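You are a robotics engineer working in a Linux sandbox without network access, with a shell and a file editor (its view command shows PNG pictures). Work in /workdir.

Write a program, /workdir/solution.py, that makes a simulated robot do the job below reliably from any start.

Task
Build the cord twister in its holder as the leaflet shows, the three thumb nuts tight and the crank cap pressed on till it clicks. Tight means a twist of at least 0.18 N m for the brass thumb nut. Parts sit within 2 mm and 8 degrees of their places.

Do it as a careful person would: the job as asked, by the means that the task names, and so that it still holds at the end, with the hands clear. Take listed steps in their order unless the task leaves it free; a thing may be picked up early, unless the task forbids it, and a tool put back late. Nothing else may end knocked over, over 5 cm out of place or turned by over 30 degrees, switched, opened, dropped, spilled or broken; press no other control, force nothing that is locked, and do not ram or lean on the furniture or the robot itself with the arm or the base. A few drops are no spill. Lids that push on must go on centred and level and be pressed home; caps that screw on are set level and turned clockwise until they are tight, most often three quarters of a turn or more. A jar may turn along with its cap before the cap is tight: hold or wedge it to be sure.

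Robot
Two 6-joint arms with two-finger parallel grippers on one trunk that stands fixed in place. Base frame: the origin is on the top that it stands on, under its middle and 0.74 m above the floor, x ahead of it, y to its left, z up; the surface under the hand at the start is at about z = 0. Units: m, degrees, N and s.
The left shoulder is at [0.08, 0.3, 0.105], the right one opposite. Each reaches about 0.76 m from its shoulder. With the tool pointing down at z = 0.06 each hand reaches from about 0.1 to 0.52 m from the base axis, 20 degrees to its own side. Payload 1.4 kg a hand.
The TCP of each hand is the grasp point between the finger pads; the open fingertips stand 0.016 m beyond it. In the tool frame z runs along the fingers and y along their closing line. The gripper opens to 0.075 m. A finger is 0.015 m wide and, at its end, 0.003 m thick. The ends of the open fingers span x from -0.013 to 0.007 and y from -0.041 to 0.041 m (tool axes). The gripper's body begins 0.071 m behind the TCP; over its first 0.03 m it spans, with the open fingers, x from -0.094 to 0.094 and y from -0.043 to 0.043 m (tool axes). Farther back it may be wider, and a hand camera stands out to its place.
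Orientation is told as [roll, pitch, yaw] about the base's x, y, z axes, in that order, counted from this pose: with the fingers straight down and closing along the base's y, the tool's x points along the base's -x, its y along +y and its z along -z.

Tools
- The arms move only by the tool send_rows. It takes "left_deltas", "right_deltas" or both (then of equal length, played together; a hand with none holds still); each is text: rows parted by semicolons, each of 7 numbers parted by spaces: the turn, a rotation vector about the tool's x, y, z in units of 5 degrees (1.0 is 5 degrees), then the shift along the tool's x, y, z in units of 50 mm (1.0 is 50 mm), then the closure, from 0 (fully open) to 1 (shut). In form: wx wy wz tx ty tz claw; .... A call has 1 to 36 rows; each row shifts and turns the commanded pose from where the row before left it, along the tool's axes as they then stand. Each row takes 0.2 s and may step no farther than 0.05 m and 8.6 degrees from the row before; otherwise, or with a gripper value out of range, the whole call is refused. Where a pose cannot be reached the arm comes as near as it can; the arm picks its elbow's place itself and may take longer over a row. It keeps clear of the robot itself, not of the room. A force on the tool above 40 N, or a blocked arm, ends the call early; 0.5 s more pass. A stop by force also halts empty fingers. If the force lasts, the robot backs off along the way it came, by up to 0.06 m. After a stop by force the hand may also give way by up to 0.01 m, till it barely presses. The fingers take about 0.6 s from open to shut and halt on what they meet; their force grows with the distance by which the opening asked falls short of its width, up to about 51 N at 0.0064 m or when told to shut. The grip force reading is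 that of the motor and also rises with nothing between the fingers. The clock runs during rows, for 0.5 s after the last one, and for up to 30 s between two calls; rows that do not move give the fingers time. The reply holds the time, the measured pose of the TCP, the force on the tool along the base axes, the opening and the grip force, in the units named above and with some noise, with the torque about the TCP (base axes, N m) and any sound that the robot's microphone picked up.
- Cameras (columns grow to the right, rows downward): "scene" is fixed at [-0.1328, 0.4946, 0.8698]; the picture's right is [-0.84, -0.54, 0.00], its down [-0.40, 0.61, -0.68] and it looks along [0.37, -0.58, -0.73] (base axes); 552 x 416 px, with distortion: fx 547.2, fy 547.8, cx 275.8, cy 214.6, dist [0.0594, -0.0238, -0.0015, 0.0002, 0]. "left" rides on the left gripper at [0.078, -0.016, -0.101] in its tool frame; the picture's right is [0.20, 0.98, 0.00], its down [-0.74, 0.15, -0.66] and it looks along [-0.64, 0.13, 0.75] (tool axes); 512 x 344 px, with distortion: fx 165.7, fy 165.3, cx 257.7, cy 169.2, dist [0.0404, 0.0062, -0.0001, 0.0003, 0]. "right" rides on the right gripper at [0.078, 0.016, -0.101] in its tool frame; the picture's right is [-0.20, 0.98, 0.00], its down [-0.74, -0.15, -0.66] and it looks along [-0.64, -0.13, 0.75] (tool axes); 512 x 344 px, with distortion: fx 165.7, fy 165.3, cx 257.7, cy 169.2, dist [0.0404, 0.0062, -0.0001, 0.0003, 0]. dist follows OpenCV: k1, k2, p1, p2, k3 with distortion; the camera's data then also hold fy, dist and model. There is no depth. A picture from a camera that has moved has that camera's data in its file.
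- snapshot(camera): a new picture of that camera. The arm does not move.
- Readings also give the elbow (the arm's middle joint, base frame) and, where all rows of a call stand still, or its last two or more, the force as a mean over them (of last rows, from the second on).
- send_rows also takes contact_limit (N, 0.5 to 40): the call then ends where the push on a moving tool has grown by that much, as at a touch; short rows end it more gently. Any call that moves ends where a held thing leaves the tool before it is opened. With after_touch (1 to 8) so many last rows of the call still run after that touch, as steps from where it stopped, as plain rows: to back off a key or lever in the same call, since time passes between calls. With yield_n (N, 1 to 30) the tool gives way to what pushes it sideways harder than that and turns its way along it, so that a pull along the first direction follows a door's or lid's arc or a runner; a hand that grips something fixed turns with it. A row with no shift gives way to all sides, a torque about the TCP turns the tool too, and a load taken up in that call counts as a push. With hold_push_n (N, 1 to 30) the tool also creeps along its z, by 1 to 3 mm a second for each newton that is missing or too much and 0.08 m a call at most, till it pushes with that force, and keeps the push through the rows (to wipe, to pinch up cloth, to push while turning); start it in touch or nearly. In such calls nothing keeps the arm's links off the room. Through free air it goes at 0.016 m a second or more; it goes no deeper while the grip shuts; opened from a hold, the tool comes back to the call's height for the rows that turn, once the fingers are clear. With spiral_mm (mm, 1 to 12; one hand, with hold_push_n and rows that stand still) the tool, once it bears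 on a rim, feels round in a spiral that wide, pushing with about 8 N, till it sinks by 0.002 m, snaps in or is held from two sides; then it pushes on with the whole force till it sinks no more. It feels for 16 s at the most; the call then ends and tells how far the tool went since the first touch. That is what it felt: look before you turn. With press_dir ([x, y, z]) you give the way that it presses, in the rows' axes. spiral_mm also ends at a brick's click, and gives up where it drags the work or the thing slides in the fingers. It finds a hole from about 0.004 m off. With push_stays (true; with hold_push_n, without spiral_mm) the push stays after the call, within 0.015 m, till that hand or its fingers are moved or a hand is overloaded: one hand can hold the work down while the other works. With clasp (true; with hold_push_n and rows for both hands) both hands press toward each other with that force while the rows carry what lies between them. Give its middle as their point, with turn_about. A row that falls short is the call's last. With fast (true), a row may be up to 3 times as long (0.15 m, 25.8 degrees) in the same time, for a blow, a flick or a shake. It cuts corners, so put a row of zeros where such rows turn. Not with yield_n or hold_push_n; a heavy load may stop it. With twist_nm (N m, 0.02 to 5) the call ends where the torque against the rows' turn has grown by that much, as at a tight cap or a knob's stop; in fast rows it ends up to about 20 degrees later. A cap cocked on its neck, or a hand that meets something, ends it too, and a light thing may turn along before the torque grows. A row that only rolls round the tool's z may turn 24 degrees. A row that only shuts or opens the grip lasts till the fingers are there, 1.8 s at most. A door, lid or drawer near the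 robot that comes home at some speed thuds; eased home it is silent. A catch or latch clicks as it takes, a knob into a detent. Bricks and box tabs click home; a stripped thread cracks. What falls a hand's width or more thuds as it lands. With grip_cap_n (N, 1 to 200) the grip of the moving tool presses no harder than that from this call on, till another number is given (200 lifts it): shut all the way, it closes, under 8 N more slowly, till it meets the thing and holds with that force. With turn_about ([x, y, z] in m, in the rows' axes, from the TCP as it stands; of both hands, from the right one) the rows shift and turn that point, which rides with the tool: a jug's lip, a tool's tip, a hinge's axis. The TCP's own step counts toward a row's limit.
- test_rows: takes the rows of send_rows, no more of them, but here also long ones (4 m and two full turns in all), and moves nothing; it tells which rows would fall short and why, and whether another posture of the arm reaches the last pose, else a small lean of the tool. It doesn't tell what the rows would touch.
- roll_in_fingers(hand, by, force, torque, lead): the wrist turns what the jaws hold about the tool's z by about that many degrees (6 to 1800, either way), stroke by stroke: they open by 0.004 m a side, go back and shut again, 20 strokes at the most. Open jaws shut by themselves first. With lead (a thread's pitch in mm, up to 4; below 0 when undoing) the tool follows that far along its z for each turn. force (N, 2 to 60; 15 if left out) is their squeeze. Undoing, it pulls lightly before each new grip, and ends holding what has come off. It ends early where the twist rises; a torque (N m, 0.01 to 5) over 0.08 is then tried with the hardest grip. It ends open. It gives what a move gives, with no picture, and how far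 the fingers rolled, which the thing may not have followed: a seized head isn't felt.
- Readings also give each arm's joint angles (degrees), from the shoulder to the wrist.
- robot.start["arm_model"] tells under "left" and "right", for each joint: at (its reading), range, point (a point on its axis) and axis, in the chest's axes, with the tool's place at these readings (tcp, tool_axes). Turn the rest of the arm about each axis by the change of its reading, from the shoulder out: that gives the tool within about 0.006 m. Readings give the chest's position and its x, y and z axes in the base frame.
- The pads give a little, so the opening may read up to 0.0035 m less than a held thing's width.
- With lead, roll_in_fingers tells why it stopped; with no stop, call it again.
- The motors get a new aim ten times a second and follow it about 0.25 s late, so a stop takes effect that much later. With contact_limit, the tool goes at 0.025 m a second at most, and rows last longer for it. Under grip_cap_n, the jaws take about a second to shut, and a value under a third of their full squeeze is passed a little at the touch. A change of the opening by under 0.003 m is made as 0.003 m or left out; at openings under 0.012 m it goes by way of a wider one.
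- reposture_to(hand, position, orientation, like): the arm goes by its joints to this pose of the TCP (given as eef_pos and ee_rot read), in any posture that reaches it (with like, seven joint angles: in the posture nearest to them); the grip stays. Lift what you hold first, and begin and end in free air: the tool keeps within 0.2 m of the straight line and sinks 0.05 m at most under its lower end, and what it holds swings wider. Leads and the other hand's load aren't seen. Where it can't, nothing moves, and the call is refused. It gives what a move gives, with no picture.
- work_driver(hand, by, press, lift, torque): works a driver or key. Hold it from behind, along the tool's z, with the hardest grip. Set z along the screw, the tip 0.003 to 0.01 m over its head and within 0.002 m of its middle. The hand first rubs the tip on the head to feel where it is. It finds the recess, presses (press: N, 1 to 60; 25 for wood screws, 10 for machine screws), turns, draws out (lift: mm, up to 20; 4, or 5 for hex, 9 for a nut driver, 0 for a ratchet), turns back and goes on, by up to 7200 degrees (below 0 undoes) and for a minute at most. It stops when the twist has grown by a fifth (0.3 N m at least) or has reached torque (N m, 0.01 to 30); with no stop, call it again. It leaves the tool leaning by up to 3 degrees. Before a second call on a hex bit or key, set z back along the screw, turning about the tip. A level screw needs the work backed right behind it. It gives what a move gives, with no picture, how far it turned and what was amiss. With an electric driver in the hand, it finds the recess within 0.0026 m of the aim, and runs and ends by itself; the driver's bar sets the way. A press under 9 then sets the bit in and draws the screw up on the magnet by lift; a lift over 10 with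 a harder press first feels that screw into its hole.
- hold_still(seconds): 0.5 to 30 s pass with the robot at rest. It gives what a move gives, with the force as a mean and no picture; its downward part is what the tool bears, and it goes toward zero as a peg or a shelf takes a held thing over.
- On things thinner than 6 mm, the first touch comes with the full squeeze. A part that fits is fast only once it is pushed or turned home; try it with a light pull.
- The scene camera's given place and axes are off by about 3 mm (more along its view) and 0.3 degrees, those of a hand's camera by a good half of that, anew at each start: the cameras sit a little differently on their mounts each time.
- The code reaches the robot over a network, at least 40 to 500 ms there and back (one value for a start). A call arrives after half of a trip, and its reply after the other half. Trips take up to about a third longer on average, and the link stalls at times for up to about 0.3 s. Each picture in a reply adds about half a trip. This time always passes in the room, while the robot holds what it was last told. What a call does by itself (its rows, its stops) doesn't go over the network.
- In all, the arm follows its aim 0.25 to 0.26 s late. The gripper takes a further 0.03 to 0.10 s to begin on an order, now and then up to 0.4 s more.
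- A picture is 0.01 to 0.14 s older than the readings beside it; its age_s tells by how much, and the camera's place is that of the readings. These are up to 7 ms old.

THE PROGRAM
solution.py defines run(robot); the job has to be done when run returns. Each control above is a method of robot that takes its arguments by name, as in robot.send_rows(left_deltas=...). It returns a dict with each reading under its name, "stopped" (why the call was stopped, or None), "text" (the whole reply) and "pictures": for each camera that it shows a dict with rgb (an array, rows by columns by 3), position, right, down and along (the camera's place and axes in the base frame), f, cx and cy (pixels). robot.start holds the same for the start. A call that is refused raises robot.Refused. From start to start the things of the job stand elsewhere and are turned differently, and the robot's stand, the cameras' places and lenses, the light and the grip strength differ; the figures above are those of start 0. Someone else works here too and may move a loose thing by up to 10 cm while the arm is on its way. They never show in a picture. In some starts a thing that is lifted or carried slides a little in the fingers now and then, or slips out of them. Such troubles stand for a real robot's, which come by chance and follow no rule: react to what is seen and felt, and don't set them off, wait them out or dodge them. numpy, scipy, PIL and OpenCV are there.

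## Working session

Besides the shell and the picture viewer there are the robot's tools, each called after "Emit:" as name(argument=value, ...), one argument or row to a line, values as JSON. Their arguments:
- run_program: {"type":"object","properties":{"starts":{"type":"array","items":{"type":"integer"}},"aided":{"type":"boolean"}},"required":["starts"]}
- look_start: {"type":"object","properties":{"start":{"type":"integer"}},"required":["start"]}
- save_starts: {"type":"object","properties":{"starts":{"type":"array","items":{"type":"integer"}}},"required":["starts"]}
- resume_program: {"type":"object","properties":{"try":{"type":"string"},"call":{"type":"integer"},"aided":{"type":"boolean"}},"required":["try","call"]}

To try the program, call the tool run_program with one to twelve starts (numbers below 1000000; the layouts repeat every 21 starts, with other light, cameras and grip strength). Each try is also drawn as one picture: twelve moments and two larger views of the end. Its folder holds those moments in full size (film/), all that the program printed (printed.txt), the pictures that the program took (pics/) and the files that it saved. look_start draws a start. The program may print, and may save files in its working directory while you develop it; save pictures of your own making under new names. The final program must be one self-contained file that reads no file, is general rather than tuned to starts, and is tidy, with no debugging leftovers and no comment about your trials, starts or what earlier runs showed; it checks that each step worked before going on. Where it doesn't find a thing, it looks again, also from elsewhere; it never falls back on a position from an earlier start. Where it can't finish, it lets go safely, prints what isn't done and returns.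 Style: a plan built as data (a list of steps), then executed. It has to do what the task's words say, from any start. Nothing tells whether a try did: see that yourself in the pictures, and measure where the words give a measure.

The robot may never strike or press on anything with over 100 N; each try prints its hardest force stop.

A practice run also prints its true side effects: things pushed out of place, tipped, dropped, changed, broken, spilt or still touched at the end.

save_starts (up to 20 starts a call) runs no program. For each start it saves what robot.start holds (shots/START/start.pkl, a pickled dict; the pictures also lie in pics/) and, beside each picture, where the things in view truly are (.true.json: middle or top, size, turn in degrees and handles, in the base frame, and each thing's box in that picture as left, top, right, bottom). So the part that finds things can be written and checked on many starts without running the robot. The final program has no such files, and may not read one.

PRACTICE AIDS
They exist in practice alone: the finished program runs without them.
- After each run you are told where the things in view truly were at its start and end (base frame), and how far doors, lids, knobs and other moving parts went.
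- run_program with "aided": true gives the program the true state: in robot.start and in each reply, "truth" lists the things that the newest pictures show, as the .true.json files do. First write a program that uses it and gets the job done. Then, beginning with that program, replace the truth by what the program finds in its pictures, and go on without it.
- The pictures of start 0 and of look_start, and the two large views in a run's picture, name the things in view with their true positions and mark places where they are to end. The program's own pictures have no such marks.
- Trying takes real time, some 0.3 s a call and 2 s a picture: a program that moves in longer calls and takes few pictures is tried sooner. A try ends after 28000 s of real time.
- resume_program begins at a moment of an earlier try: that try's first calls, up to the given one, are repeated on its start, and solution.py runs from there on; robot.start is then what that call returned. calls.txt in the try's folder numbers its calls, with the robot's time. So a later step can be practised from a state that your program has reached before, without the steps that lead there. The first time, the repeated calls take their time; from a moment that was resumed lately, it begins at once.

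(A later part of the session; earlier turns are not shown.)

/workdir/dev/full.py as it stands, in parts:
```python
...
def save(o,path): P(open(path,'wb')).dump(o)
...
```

```bash
cd /workdir; cat src/a_geom.py; cat src/c_calib.py
```

```text
import contextlib
import functools
import math
import re
from dataclasses import dataclass, replace

import cv2
import numpy as np
import scipy.sparse.csgraph
from scipy import ndimage, sparse, spatial
from scipy.spatial.transform import Rotation

cv2.setNumThreads(1)

# ---------------------------------------------------------------- geometry

MM = 0.001
DEG = math.pi / 180
EX, EY, UP = np.eye(3)
TOOL_DOWN = np.diag([-1.0, 1.0, -1.0])


def norm(v):
    return np.linalg.norm(v, axis=-1)


def unit(v):
    v = np.asarray(v, float)
    return v / np.maximum(norm(v), 1e-12)[..., None]


def dot(a, b):
    return (a * b).sum(-1)


def wrap(angle, period=2 * math.pi):
    return (angle + period / 2) % period - period / 2


def heading(angle):
    angle = np.asarray(angle, float)
    return np.stack([np.cos(angle), np.sin(angle), 0 * angle], -1)


def angle_between(a, b):
    return np.arccos(np.clip(dot(unit(a), unit(b)), -1, 1))


def turn(rotvec):
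    return Rotation.from_rotvec(np.array(rotvec, float)).as_matrix()


def turn_vector(matrix):
    return Rotation.from_matrix(matrix).as_rotvec()


def axis_turn(axis, angle):
    """Rotation matrices about the x, y or z axis (0, 1, 2) for any array of angles."""
    c, s = np.cos(angle), np.sin(angle)
    i, j = (axis + 1) % 3, (axis + 2) % 3
    m = np.zeros(np.shape(angle) + (3, 3))
    m[..., axis, axis] = 1
    m[..., i, i] = m[..., j, j] = c
    m[..., j, i], m[..., i, j] = s, -s
    return m


def shortest_turn(a, b):
    """The smallest rotation that takes direction a to direction b."""
    axis = np.cross(a, b)
    if norm(axis) < 1e-9:
        axis = np.cross(a, EX if abs(a[0]) < 0.9 else EY)
    return turn(unit(axis) * angle_between(a, b))


def pose(rotation=None, position=(0, 0, 0)):
    """Homogeneous 4 x 4 matrices from rotations and positions."""
    rotation = np.eye(3) if rotation is None else np.asarray(rotation)
    position = np.asarray(position, float)
    m = np.zeros(np.broadcast_shapes(rotation.shape[:-2], position.shape[:-1]) + (4, 4))
    m[..., :3, :3], m[..., :3, 3], m[..., 3, 3] = rotation, position, 1
    return m


def inverse(m):
    back = np.swapaxes(m[..., :3, :3], -1, -2)
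    return pose(back, -(back @ m[..., :3, 3:])[..., 0])


def place(m, points):
    """Points of a body carried to one or many poses."""
    points = np.asarray(points, float)
    if points.ndim == 1:
        return m[..., :3, :3] @ points + m[..., :3, 3]
    return points @ np.swapaxes(m[..., :3, :3], -1, -2) + m[..., None, :3, 3]


def shifted(m, shift):
    return pose(m[..., :3, :3], m[..., :3, 3] + shift)


def nudged(m, step):
    """A pose shifted by step[:3] and turned about its own origin by step[3:], in base axes."""
    return pose(turn(step[3:]) @ m[:3, :3], m[:3, 3] + step[:3])


def difference(a, b):
    """The step that nudges pose b into pose a."""
    rotation = a[..., :3, :3] @ np.swapaxes(b[..., :3, :3], -1, -2)
    return np.concatenate([a[..., :3, 3] - b[..., :3, 3], turn_vector(rotation)], -1)


def turned_about(m, point, rotvec):
    rotation = turn(rotvec)
    return pose(rotation, point - rotation @ point) @ m


def flat_pose(x, y, yaw, z=0.0):
    return pose(axis_turn(2, yaw), (x, y, z))


def yaw_of(m):
    return math.atan2(m[1, 0], m[0, 0])


def tool_rotation(azimuth, lean, bank=0.0):
    """Fingers down with the camera behind them, leaning forward along the azimuth, then sideways."""
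    return axis_turn(2, azimuth) @ axis_turn(0, bank) @ axis_turn(1, -np.asarray(lean)) @ TOOL_DOWN


# ---------------------------------------------------------------- kinematics

BASE_X, BASE_Y = 0.06, 0.3
SHOULDER = np.array([0.02, 0.0, 0.105])
UPPER_ARM = 0.264
FOREARM = np.array([0.245, 0.0, 0.06])
WRIST = 0.074
WRIST_TO_TCP = np.array([0.044, 0.0, 0.1663])
LINK_MASSES = (1.5, 1.0, 0.47, 0.4, 0.7)


def chain(q):
    """Tool pose and joint centres (shoulder, elbow, wrist pitch, wrist cross) over the arm's foot."""
    q = np.asarray(q, float)
    swing = axis_turn(2, q[..., 0])
    upper = swing @ axis_turn(1, q[..., 1])
    fore = upper @ axis_turn(1, q[..., 2] - math.pi / 2)
    wrist = fore @ axis_turn(1, q[..., 3] - math.pi / 2)
    hand = wrist @ axis_turn(0, q[..., 4]) @ axis_turn(2, q[..., 5]) @ TOOL_DOWN
    shoulder = swing @ SHOULDER
    elbow = shoulder + upper[..., 2] * UPPER_ARM
    pitch = elbow + fore @ FOREARM
    cross = pitch - wrist[..., 2] * WRIST
    return pose(hand, cross + hand @ WRIST_TO_TCP), np.stack([shoulder, elbow, pitch, cross], -2)


def solve_chain(tool):
    """Joint angles, elbow up, for tool poses over the arm's foot; NaN out of reach."""
    cross = place(tool, -WRIST_TO_TCP)
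    q1 = np.arctan2(cross[..., 1], cross[..., 0])
    m = axis_turn(2, -q1) @ tool[..., :3, :3] @ TOOL_DOWN
    slope = np.arctan2(m[..., 0, 2], m[..., 2, 2])
    q5 = -np.arcsin(np.clip(m[..., 1, 2], -1, 1))
    q6 = np.arctan2(m[..., 1, 0], m[..., 1, 1])
    out = np.hypot(cross[..., 0], cross[..., 1]) + WRIST * np.sin(slope) - SHOULDER[0]
    high = cross[..., 2] + WRIST * np.cos(slope) - SHOULDER[2]
    fore = norm(FOREARM)
    with np.errstate(invalid="ignore"):
        bend = np.arccos((out ** 2 + high ** 2 - UPPER_ARM ** 2 - fore ** 2) / (2 * UPPER_ARM * fore))
    q2 = np.arctan2(out, high) - np.arctan2(fore * np.sin(bend), UPPER_ARM + fore * np.cos(bend))
    q3 = bend + math.atan2(FOREARM[2], FOREARM[0])
    return np.stack([q1, q2, q3, slope + math.pi - q2 - q3, q5, q6], -1)


def joint_axes(q):
    """A point on each joint's axis, the axes, and the tool pose."""
    tool, centres = chain(q)
    level = heading(q[..., 0] + math.pi / 2)
    across = unit(np.cross(level, centres[..., 2, :] - centres[..., 3, :]))
    axes = np.stack([UP + 0 * level, level, level, level, across, -tool[..., :3, 2]], -2)
    points = np.concatenate([0 * centres[..., :1, :], centres, centres[..., 3:, :]], -2)
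    return points, axes, tool


def gravity_torques(q):
    points, axes, tool = joint_axes(np.asarray(q, float))
    p = np.moveaxis(points, -2, 0)
    middles = [(p[1] + p[2]) / 2, (p[2] + p[3]) / 2, (p[3] + p[4]) / 2, p[4], place(tool, (-0.035, 0, -0.11))]
    torques = np.zeros(np.shape(q))
    for link, (mass, middle) in enumerate(zip(LINK_MASSES, middles)):
        moment = dot(axes, np.cross(middle[..., None, :] - points, -9.81 * mass * UP))
        torques[..., :link + 2] += moment[..., :link + 2]
    return torques


# ---------------------------------------------------------------- where an arm truly is

CAMERA_TURN = {"right": (-0.51518, -0.63271, 1.68977), "left": (-0.5997, -0.48825, 1.3037)}


class Body:
    """Turns an arm's readings into true poses and back.

    The errors are joint offsets, a shifted and tilted foot, a shifted camera mount and joints that
    bend under gravity. All are fitted from the pictures at each start.
    """

    SPREAD = np.concatenate([np.array([1, 1.5, 1.5, 4, 3, 4]) * DEG, [15 * MM] * 3, [1.5 * DEG] * 3,
                             [2.5 * MM] * 3, [0.06 * DEG] * 3, np.array([0.01, 0.03, 0.08, 0.3, 0.8, 1]) * DEG])
    PLAY = np.array([0.14, 0.03, 0.03, 0.1, 0.1, 0.08]) * DEG

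    def __init__(self, side, start):
        self.side = side
        self.sign = 1 if side == "right" else -1
        self.foot = np.array([BASE_X, -self.sign * BASE_Y, 0.0])
        ranges = np.radians(np.array(start["arm_model"][side]["range"])[[0, 1, 3, 4, 5, 6]])
        ranges[4] -= math.pi / 2
        self.limits = np.sort(ranges * np.array([self.sign, 1, 1, 1, -self.sign, -self.sign])[:, None])
        self.told_mount = pose(turn(CAMERA_TURN[side]), (0.0776, self.sign * 0.016, -0.1012))
        self.errors = np.zeros(len(self.SPREAD))

    def read_pose(self, reply):
        angles = Rotation.from_euler("xyz", reply[self.side + "_ee_rot"], degrees=True)
        return pose(angles.as_matrix() @ TOOL_DOWN, reply[self.side + "_eef_pos"])

    def told_pose(self, q):
        return shifted(chain(q)[0], self.foot)

    def told_joints(self, tool):
        return solve_chain(shifted(tool, -self.foot))

    def parts(self, q, errors=None):
        e = self.errors if errors is None else errors
        bend = e[:6] + e[18:24] * gravity_torques(q)
        return pose(turn(e[9:12]), self.foot + e[6:9]), bend, nudged(self.told_mount, e[12:18])

    @property
    def mount(self):
        return nudged(self.told_mount, self.errors[12:18])

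    def true_chain(self, q):
        foot, bend, _ = self.parts(q)
        tool, centres = chain(q + bend)
        return foot @ tool, place(foot, centres)

    def true_pose(self, q):
        return self.true_chain(q)[0]

    def camera(self, q, errors=None):
        foot, bend, mount = self.parts(q, errors)
        return foot @ chain(q + bend)[0] @ mount

    def doubt(self, q):
        """The covariance of the camera's pose that the joints' play leaves."""
        slopes = difference(self.camera(q + np.diag(self.PLAY)), self.camera(q))
        return slopes.T @ slopes + np.diag(np.repeat((0.4 * MM, 0.05 * DEG), 3) ** 2)

    def joints(self, tool):
        """The readings at which the tool truly has the given poses; NaN out of reach."""
        q = solve_chain(inverse(self.parts(np.zeros(6))[0]) @ tool)
        return q - self.parts(q - self.errors[:6])[1]

    def slack(self, q):
        """How far joints are from their limits and the wrist from standing over the foot; negative beyond that or out of reach."""
        room = np.minimum(q - self.limits[:, 0], self.limits[:, 1] - q).min(-1)
        outward = dot(chain(q)[1][..., 3, :], heading(q[..., 0]))
        return np.nan_to_num(np.minimum(room, 5 * (outward - 0.05)), nan=-1.0)


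def feature_tracks(views):
    """Corners seen in three or more views: rows of (view, point), their pixels, and the points."""
    finder = cv2.SIFT_create(900, contrastThreshold=0.015, enable_precise_upscale=True)
    found = []
    for view in views:
        keys, codes = finder.detectAndCompute(cv2.cvtColor(view.rgb, cv2.COLOR_RGB2GRAY), view.open.astype(np.uint8))
        small = [i for i, key in enumerate(keys) if key.size < 12]
        pixels = np.array([keys[i].pt for i in small]).reshape(-1, 2)
        codes = np.sqrt(codes[small] / codes[small].sum(1, keepdims=True)) if len(small) > 20 else None
        found.append((pixels, codes))
    first = np.cumsum([0] + [len(pixels) for pixels, _ in found])
    rays = [view.rays(pixels) if len(pixels) else np.zeros((0, 3)) for view, (pixels, _) in zip(views, found)]
    links = [np.zeros((0, 2), int)]
    for i, (a, (a_pixels, a_codes)) in enumerate(zip(views, found)):
        for j, (b, (b_pixels, b_codes)) in enumerate(zip(views[:i], found)):
            if a_codes is None or b_codes is None:
                continue
            unlike = 1 - a_codes @ b_codes.T
            nearest = unlike.argmin(1)
            two = np.partition(unlike, 1, axis=1)[:, :2]
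            plane = unit(np.cross(b.eye - a.eye, rays[i]))
            pairs = np.flatnonzero((two[:, 0] < 0.62 * two[:, 1]) & (unlike.argmin(0)[nearest] == np.arange(len(two)))
                                   & (np.abs(dot(plane, rays[j][nearest])) < 0.22))
            if len(pairs) < 13:
                continue
            _, agree = cv2.findEssentialMat(a.slopes(a_pixels[pairs]), b.slopes(b_pixels[nearest[pairs]]),
                                            np.eye(3), cv2.RANSAC, 0.999, 0.006)
            if agree is not None and agree.sum() >= 11:
                pairs = pairs[agree[:, 0] > 0]
                links.append(np.stack([first[i] + pairs, first[j] + nearest[pairs]], 1))
    links = np.concatenate(links)
    graph = sparse.coo_matrix((np.ones(len(links)), links.T), shape=(first[-1],) * 2)
    group = sparse.csgraph.connected_components(graph, directed=False)[1]
    owner = np.repeat(np.arange(len(views)), np.diff(first))
    all_rays, all_pixels = np.concatenate(rays), np.concatenate([pixels for pixels, _ in found])
    eyes = np.array([view.eye for view in views])
    rows, points = [], []
    for label in np.flatnonzero(np.bincount(group) >= 3):
        members = np.flatnonzero(group == label)
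        point, firmness = meeting_point(eyes[owner[members]], all_rays[members])
        sight = point - eyes[owner[members]]
        if (len(set(owner[members])) == len(members) and firmness > 0.004 and norm(sight).min() > 0.05
                and angle_between(sight, all_rays[members]).max() < 0.2):
            rows += [(owner[m], len(points), m) for m in members]
            points.append(point)
    rows = np.array(rows, int).reshape(-1, 3)
    return rows[:, :2], all_pixels[rows[:, 2]], np.array(points).reshape(-1, 3)


def meeting_point(eyes, rays):
    across = np.eye(3) - rays[:, :, None] * rays[:, None, :]
    total = across.sum(0)
    point = np.linalg.solve(total + 1e-9 * np.eye(3), np.einsum("nij,nj->i", across, eyes))
    return point, np.linalg.eigvalsh(total)[0] / len(rays)


class Survey:
    """Bundle adjustment of both arms' errors from features shared by the pictures and from known edges."""

    PLAY = np.array([0.4 * MM] * 3 + [0.08 * DEG] * 3)

    def __init__(self, bodies, views):
        self.bodies, self.views = bodies, views
        self.rows, self.pixels, self.points = feature_tracks(views)
        self.extra = np.zeros((len(views), 6))

    def pose_views(self):
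        """Sets the views' poses from the unknowns; gives how the poses move with them."""
        count = len(Body.SPREAD)
        link = np.zeros((len(self.views), 6, count * len(self.bodies) + self.extra.size))
        link[:, :, -self.extra.size:] = np.eye(self.extra.size).reshape(-1, 6, self.extra.size)
        for b, body in enumerate(self.bodies):
            own = [i for i, view in enumerate(self.views) if view.arm is body]
            q = np.array([self.views[i].q for i in own])
            poses = body.camera(q)
            for k, step in enumerate(np.eye(count) * 1e-5):
                link[own, :, b * count + k] = difference(body.camera(q, body.errors + step), poses) / 1e-5
            for i, camera in zip(own, poses):
                self.views[i].pose = nudged(camera, self.extra[i])
        return link.reshape(self.extra.size, -1)

    def adjust(self, tolerances, edge_terms=None):
        """One Gauss-Newton step for each outlier tolerance (pixels)."""
        size = self.extra.size
        spread = np.concatenate([Body.SPREAD] * len(self.bodies) + [self.PLAY] * len(self.views))
        which, point = self.rows.T
        for tolerance in tolerances:
            link = self.pose_views()
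            miss, slope = np.zeros((len(which), 2)), np.zeros((len(which), 2, 3))
            for i, view in enumerate(self.views):
                own = which == i
                miss[own] = self.pixels[own] - view.project(self.points[point[own]])
                slope[own] = view.gradient(self.points[point[own]])
            weight = 1 / (0.5 * np.sqrt(1 + dot(miss, miss) / tolerance ** 2))
            miss, slope = miss * weight[:, None], slope * weight[:, None, None]
            sight = self.points[point] - np.array([view.eye for view in self.views])[which]
            on_view = np.concatenate([-slope, np.cross(slope, sight[:, None])], 2)
            by_view = sparse.bsr_matrix((on_view, which, np.arange(len(which) + 1)), shape=(miss.size, size))
            by_point = sparse.bsr_matrix((slope, point, np.arange(len(which) + 1)), shape=(miss.size, self.points.size))
            blocks = np.tile(np.eye(3) * 100.0, (len(self.points), 1, 1))
            np.add.at(blocks, point, slope.transpose(0, 2, 1) @ slope)
            loose = sparse.bsr_matrix((np.linalg.inv(blocks), np.arange(len(blocks)), np.arange(len(blocks) + 1)))
            mixed, pull = by_view.T @ by_point, by_point.T @ miss.ravel()
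            firm = (by_view.T @ by_view - mixed @ loose @ mixed.T).toarray()
            push = by_view.T @ miss.ravel() - mixed @ (loose @ pull)
            for i, view in enumerate(self.views if edge_terms else []):
                rows, misses = edge_terms(view, tolerance)
                firm[6 * i:6 * i + 6, 6 * i:6 * i + 6] += rows.T @ rows
                push[6 * i:6 * i + 6] += rows.T @ misses
            now = np.concatenate([body.errors for body in self.bodies] + [self.extra.ravel()])
            step = np.linalg.solve(link.T @ firm @ link + np.diag(spread ** -2), link.T @ push - now / spread ** 2)
            for body, change in zip(self.bodies, step[:-size].reshape(len(self.bodies), -1)):
                body.errors = body.errors + change
            self.extra += step[-size:].reshape(-1, 6)
            self.points += (loose @ (pull - mixed.T @ (link @ step))).reshape(-1, 3)
        self.pose_views()

    def carry(self, motion):
        """Moves the whole solution rigidly."""
        for body in self.bodies:
            foot = motion @ body.parts(np.zeros(6))[0]
            body.errors[6:12] = difference(foot, pose(position=body.foot))
        self.points = place(motion, self.points)
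        self.pose_views()
```

```bash
cd /workdir; cat src/k_plan.py; ls runs/049_start140/film; python3 - <<'E'
from PIL import Image
import glob
im=Image.new('RGB',(1104,416))
for k,s in enumerate((151,142)):
    f=sorted(glob.glob(f'runs/049_start{s}/film/*.png'))[-1]
    im.paste(Image.open(f),(552*k,0))
im.save('tmp/e.png')
E
```

```text
# ---------------------------------------------------------------- choosing a grasp

APPROACH = 35 * MM
LET_GO = 6 * MM
SPARE_OPENINGS = np.array([14, 8, 5]) * MM
RELAY_RISE = 15 * MM
NUT_OPENING = 36 * MM


@dataclass
class Move:
    """How one arm takes a part and where it brings it. The ways are offsets from the tool's poses."""

    arm: Arm
    part: Part
    grip: Grip
    hand: np.ndarray
    cost: float
    start: np.ndarray
    opening: float
    way_in: np.ndarray
    way_up: np.ndarray
    goal: np.ndarray
    way_out: np.ndarray


def spins(count):
    return pose(axis_turn(2, np.arange(count) * 2 * math.pi / count))


@functools.lru_cache(maxsize=None)
def pinches(kind):
    """Ways to pinch a kind of part: the tool in its frame, the grips, and costs. Round parts are pinched along their y."""
    found = []
    for grip in kind.grips:
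        leans = np.arange(-180, 180, 7.5) if kind.round else np.arange(-90, 91, 15) if grip.dislike > 3 else np.arange(-45, 46, 7.5)
        heights = np.linspace(*grip.z, 3 + int(np.ptp(grip.z) / 16))
        lean, height, depth = (column.ravel() for column in np.meshgrid(np.radians(leans), heights, (5, 9, 12, 14)))
        rotations = axis_turn(1, lean) @ TOOL_DOWN
        hands = pose(rotations, (height[:, None] * UP - rotations[..., 2] * depth[:, None]) * MM)
        x, _, z = np.moveaxis(place(inverse(hands), np.linspace(*grip.z, 40)[:, None] * UP * MM), -1, 0) / MM
        contact = ((z < 15) & (z > -8) & (x < 5.5) & (x > -5 - (16 - z) / 3)).mean(1) * np.ptp(grip.z)
        costs = grip.dislike + 0.3 * ramp(contact, 14, 7) + 3 * ramp(contact, 6, 3) ** 2
        if grip.lean is not None:
            costs += np.abs(lean / DEG - grip.lean) / 8
        for spin in spins(1 if kind.round else 2 if grip.flat else 18):
            spun = shifted(spin @ hands, grip.x * MM * EX)
            good = (contact > 3) & (hand_cloud(round(grip.width + 3), 1).clearance(spun, kind.solids(WORLD)) > 0.9 * MM)
            found.append((spun[good], np.full(good.sum(), grip), costs[good]))
    return joined(found)


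def like_frames(kind, frame, count=24):
    """All frames in which a part would look as it does in this one."""
    if not kind.round:
        return frame[None]
    axis = frame[:3, 2]
    level = unit(np.cross(UP, axis) + 1e-6 * unit(np.cross(axis, frame[:3, 0])))
    frames = pose(np.stack([np.cross(level, axis), level, axis], 1), frame[:3, 3]) @ spins(count)
    return np.concatenate([frames, frames @ pose(TOOL_DOWN, kind.height * UP)]) if kind.either_way_up else frames


def tightness(room):
    """The cost of passing something closely."""
    return np.where(room > 0.6 * MM, 4 * ramp(room, 3.5 * MM, 0.6 * MM) ** 2 + 0.5 * ramp(room, 8 * MM, 0), np.inf)


def awkwardness(arm, tools):
    """The cost of tool poses for an arm: leaning, stretching, nearing the joints' limits, and a flat line of sight."""
    q = arm.joints(tools)
    slack = arm.slack(q)
    cost = (1.5 * ramp(slack, 9 * DEG, 2 * DEG) ** 2 + ramp(q[..., 2], 65 * DEG, 25 * DEG) + 0.2 * ramp(np.abs(q[..., 4]), 0, 60 * DEG)
            + 0.6 * (1 + tools[..., 2, 2]) + 2 * ramp(tools[..., 2, :3] @ arm.told_mount[:3, 3], 85 * MM, 10 * MM))
    return np.where(slack > 2 * DEG, cost, np.inf)


def clearest_way(arm, tool, ways, solids, opening, load=None):
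    """Of straight ways from a tool pose, the one of least cost, and that cost."""
    shares = np.array([0.15, 0.3, 0.5, 0.75, 1])[:, None]
    q = arm.joints(shifted(tool, np.array(ways)[:, None] * shares))
    room = arm.clearance(np.nan_to_num(q), solids, opening).reshape(len(ways), -1)
    costs = tightness(room.min(1)) + 2 * ramp(room[:, -1], 12 * MM, 0) + np.where(arm.slack(q).min(1) > DEG, 0, np.inf)
    if load:
        room = load.clearance(shifted(tool, np.array([0 * UP, *ways])[:, None] * shares), solids).reshape(-1, len(shares))
        costs += 3 * ramp(room[1:].min(1), min(room[0, 0], 0), min(room[0, 0], 0) - 3 * MM) + ramp(room[1:, -1], 8 * MM, 0)
    return ways[costs.argmin()], costs.min()


class Holds:
    """The costs for an arm of each pinch at each of some frames: to take a part there or, given a rise, to bring it there.

    The costs start as lower bounds. Only the promising ones are checked, first for room, then for ways in and out.
    """

    def __init__(self, arm, kind, frames, solids, rise=None, sweep=0, choices=None):
        self.arm, self.kind, self.frames, self.solids, self.rise = arm, kind, frames, solids, rise
        self.hands, self.grips, costs = choices or pinches(kind)
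        tilts = frames[:, 2] @ self.hands
        corners = np.concatenate([corners.reshape(-1, 3) for corners, _ in hand_pieces(0.02, arm.sign)])
        self.over_table = tightness((tilts[..., :3] @ corners.T).min(-1) + tilts[..., 3])
        pinch, frame = np.nonzero((tilts[..., 2] < -0.3) & (self.over_table < np.inf))
        tools = frames[frame] @ self.hands[pinch]
        own = awkwardness(arm, tools)
        own = own / 2 + costs[pinch] if rise is None else np.maximum(own, awkwardness(arm, shifted(tools, rise * UP)))
        if sweep:
            turns = pose(axis_turn(2, np.outer((1, -1), np.linspace(0, sweep, 5))))[:, :, None]
            own = np.maximum(own, awkwardness(arm, shifted(frames[frame] @ turns @ self.hands[pinch], rise * UP / 2)).max(1).min(0))
        self.costs = np.full(tilts.shape[:2], np.inf)
        self.costs[pinch, frame] = own + self.over_table[pinch, frame]
        self.openings, self.ways = np.zeros(self.costs.shape), {}

    def shun(self, failures):
        """Makes tool poses near those of failed grasps dearer."""
        for failed in failures:
            near = inverse(failed) @ self.frames @ self.hands[:, None]
            self.costs += 2.5 * (norm(near[..., :3, 3]) < 25 * MM) * (np.trace(near[..., :3, :3], axis1=-2, axis2=-1) > 2.8)

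    def check_room(self, pinch, frame):
        q = self.arm.joints(self.frames[frame] @ self.hands[pinch])
        openings = self.grips[pinch[0]].width * MM + (SPARE_OPENINGS if self.rise is None else np.array([LET_GO]))
        costs = np.array([tightness(self.arm.clearance(q, self.solids, opening)) + extra for opening, extra in zip(openings, (0, 0.6, 2))])
        self.costs[pinch, frame] += costs.min(0) - self.over_table[pinch, frame]
        self.openings[pinch, frame] = openings[costs.argmin(0)]

    def check_ways(self, pinch, frame):
        arm, tool, width = self.arm, self.frames[frame] @ self.hands[pinch], self.grips[pinch].width * MM
        backs = [APPROACH * unit(share * UP - (1 - share) * tool[:3, 2]) for share in (0, 0.5, 1)]
        with_part = np.concatenate([self.solids, self.kind.solids(self.frames[frame])])
        empty, first = clearest_way(arm, tool, backs + [0.6 * way for way in backs], with_part, self.openings[pinch, frame])
        if self.rise is None:
            load, lifts = Cloud(place(inverse(self.hands[pinch]), self.kind.points)), [0.7 * way for way in backs[::-1]]
            sunk = self.kind.points[signed_distance(self.solids, place(self.frames[frame], self.kind.points)).min(1) < -2.5 * MM]
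            if len(sunk) and self.frames[frame][2, 2] > 0.9:
                lifts = [(sunk[:, 2].max() + 20 * MM) * UP]
            laden, second = clearest_way(arm, tool, lifts, self.solids, width, load)
        else:
            laden, second = clearest_way(arm, tool, [self.rise * UP], self.solids, width)
            second = max(second, tightness(arm.clearance(arm.joints(tool), self.solids, width)[0]))
        self.ways[pinch, frame] = empty, laden
        self.costs[pinch, frame] += (first + second) / 2 - 0.5

    def best(self, other):
        """The best pinch and frame together with the holds at the move's other end; None if that took more checking."""
        total = self.costs + other.costs.min(1, keepdims=True)
        best = np.unravel_index(total.argmin(), total.shape)
        if best in self.ways or total[best] == np.inf:
            return best
        if self.openings[best]:
            self.check_ways(*best)
        else:
            total[(self.openings > 0) | (self.grips != self.grips[best[0]])[:, None]] = np.inf
            self.check_room(*np.unravel_index(np.argsort(total, None, "stable")[:min(64, np.isfinite(total).sum())], total.shape))
        return None


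def least_cost(take, bring):
    return (take.costs.min(1) + bring.costs.min(1)).min()


def best_move(part, takes, brings, limit=np.inf):
    """The cheapest move, given each arm's holds at both ends; None if there is none under the limit."""
    for _ in range(300):
        take, bring = min(zip(takes, brings), key=lambda ends: least_cost(*ends))
        if least_cost(take, bring) >= limit:
            return None
        first = take.best(bring)
        last = first and bring.best(take)
        if last and first[0] == last[0]:
            return Move(take.arm, part, take.grips[first[0]], take.hands[first[0]], least_cost(take, bring), take.frames[first[1]],
                        take.openings[first], *take.ways[first], bring.frames[last[1]], bring.ways[last][0])
    return None


class Planner:
    """Finds moves for one part among the things on the bench."""

    def __init__(self, bench, part, solids=None, arms=None):
        self.bench, self.part, self.kind, self.arms = bench, part, part.kind, arms or bench.free_arms
        self.solids = bench.solids(part) if solids is None else solids
        self.takes = self.holds(like_frames(part.kind, part.frame))
        for holds in self.takes:
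            holds.shun(bench.failed_grasps)

    def holds(self, frames, rise=None, sweep=0):
        return [Holds(arm, self.kind, frames, self.solids, rise, sweep) for arm in self.arms]

    def pick_up(self):
        return best_move(self.part, self.takes, self.takes)

    def grasp_cost(self):
        move = self.pick_up()
        return move.cost / 2 if move else 20

    def pushes(self, arm, way, length, count=2000):
        """The best way to push the part with the flat of the closed fingers: its cost, the tool's four poses, and the part's shift."""
        part, random, draw = self.part, self.bench.random, self.bench.random.uniform
        offsets, with_part = place(part.frame, self.kind.points) - part.heart, np.r_[self.solids, part.solids]
        askew, lengths = random.choice((6, 6, 90), count) * draw(-DEG, DEG, count), np.minimum(length, draw(20, 90, (count, 1)) * MM)
        rotations = tool_rotation(math.atan2(way[1], way[0]) + random.choice((90, -90), count) * DEG + askew, draw(-0.9, 0.9, count), draw(-0.8, 0.8, count))
        tips = pose(rotations, part.heart + max(offsets[:, 2].min() + 6 * MM, -4 * MM) * UP - 16 * MM * rotations[..., 2])
        start = shifted(tips, ((offsets @ way).min() - draw(4, 14, (count, 1)) * MM) * way)
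        end = shifted(tips, (lengths - (self.kind.lead.span + 3) * MM) * way)
        tools = np.stack([shifted(start, APPROACH * UP), start, end, shifted(end, APPROACH * UP - 3 * MM * way)], 1)
        costs = awkwardness(arm, tools).max(1) + 8 * ramp(np.abs(askew), 5 * DEG, 40 * DEG) - 60 * lengths[:, 0]
        some = np.flatnonzero(costs < np.inf)
        costs[some] += tightness(arm.clearance(arm.joints(start[some]), with_part, 0)) / 2
        some = np.argsort(costs)[:min(40, np.isfinite(costs).sum())]
        q = arm.joints(tools[some])
        paths = (np.linspace(q[:, 0], q[:, 1], 3), with_part), (np.concatenate([np.linspace(q[:, 1], q[:, 2], 4), q[None, :, 3]]), self.solids)
        costs = costs[some] + sum(tightness(arm.clearance(path, things, 0).reshape(path.shape[:2]).min(0)) for path, things in paths) / 2
        return min(zip(costs, tools[some], lengths[some] * way), key=lambda push: push[0], default=(np.inf, None, None))

    def shove(self):
        """A push that gives the part more room: the arm, the tool's four poses, and the part's shift."""
        part, cloud, best = self.part, Cloud(self.kind.points), (np.inf, None)
        for way in heading(self.bench.random.uniform(0, 1) + np.arange(24) * 15 * DEG):
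            room = cloud.clearance(shifted(part.frame, (np.arange(0, 51, 5)[:, None] * way + 3 * UP) * MM), self.solids)
            length = 5 * MM * (np.cumprod(room > min(room[0], MM) - 1.5 * MM).sum() - 1)
            for arm in self.arms if length > 12 * MM else []:
                cost, tools, shift = self.pushes(arm, way, length)
                if cost < best[0] + 1:
                    moved = Part(self.kind, shifted(part.frame, shift))
                    open_air = signed_distance(np.r_[self.solids, arm.barred], moved.heart + 40 * MM * UP).min()
                    cost += Planner(self.bench, moved, self.solids).grasp_cost() + 3 * ramp(open_air, 40 * MM, 0)
                    best = min(best, (cost, (arm, tools, shift)), key=lambda choice: choice[0])
        return best[1]

    def towards(self, seat, at_once=True):
        """The next move that takes the part towards a seat, and whether it ends there.

        Where no single grasp serves well, the part is first put down elsewhere, turned so that the next grasp does.
        """
        part, takes = self.part, self.takes
        seats = self.holds(seat.frames(self.bench.origin), seat.rise * MM, seat.sweep * DEG)
        best = best_move(part, takes, seats) if at_once else None
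        direct, limit = True, best.cost - 2.5 if best else np.inf
        if limit < 1.5:
            return best, direct
        stops = [[self.holds(like_frames(self.kind, frame, 8 if abs(frame[2, 2]) > 0.9 else 2), rise) for rise in (RELAY_RISE, None)]
                 for frame in self.bench.resting_places(part)]

        def onward(stop):
            unturned = abs(stop[1][0].frames[0, 2, 2] - part.frame[2, 2]) < 0.15
            ease = min(np.sort(holds.costs.min(1))[:60].clip(0, 5).mean() for holds in stop[1])
            return min(min(map(least_cost, stop[1], seats)), 9 + 2 * ease + 8 * unturned * part.relays)

        for _ in range(min(25, len(stops))):
            bounds = [min(map(least_cost, takes, stop[0])) + onward(stop) for stop in stops]
            if min(bounds) >= limit - 0.3:
                break
            stop = stops.pop(np.argmin(bounds))
            move = best_move(part, takes, stop[0], limit - onward(stop))
            if move:
                best_move(part, stop[1], seats, limit - move.cost)
                if move.cost + onward(stop) < limit:
                    best, direct, limit = move, False, move.cost + onward(stop)
        return best, direct


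def widest_stroke(arm, part, solids):
    """How an arm can best turn a nut on its stud: the move that begins a stroke, and the stroke's angle."""
    best, frames = (None, 0), part.frame @ spins(72)
    for lean in (-13, -6, -20, 0):
        rotation = axis_turn(1, lean * DEG) @ TOOL_DOWN
        hand = pose(rotation, (13 * UP - 8 * rotation[:, 2]) * MM)
        q = arm.joints(shifted(frames @ hand, np.array([0, 20])[:, None, None] * MM * UP))
        free = (arm.slack(q).min(0) > 5 * DEG) & (arm.clearance(np.nan_to_num(q[0]), solids, NUT_OPENING) > MM)
        runs, count = ndimage.label(np.tile(free, 2))
        for run in (np.flatnonzero(runs == k + 1) for k in range(count)):
            angle = (len(run) - 1) // 6 * 30 * DEG
            if angle > best[1]:
                start = frames[run[len(run) // 2 + round(angle / DEG / 10)] % 72]
                best = Move(arm, part, NUT.grips[0], hand, 0, start, NUT_OPENING, 20 * MM * UP, None, start, 20 * MM * UP), angle
    return best
00_0s.png
01_51s.png
02_95s.png
03_194s.png
04_284s.png
05_520s.png
06_732s.png
07_1060s.png
08_1243s.png
09_1536s.png
10_1793s.png
11_2113s.png
```

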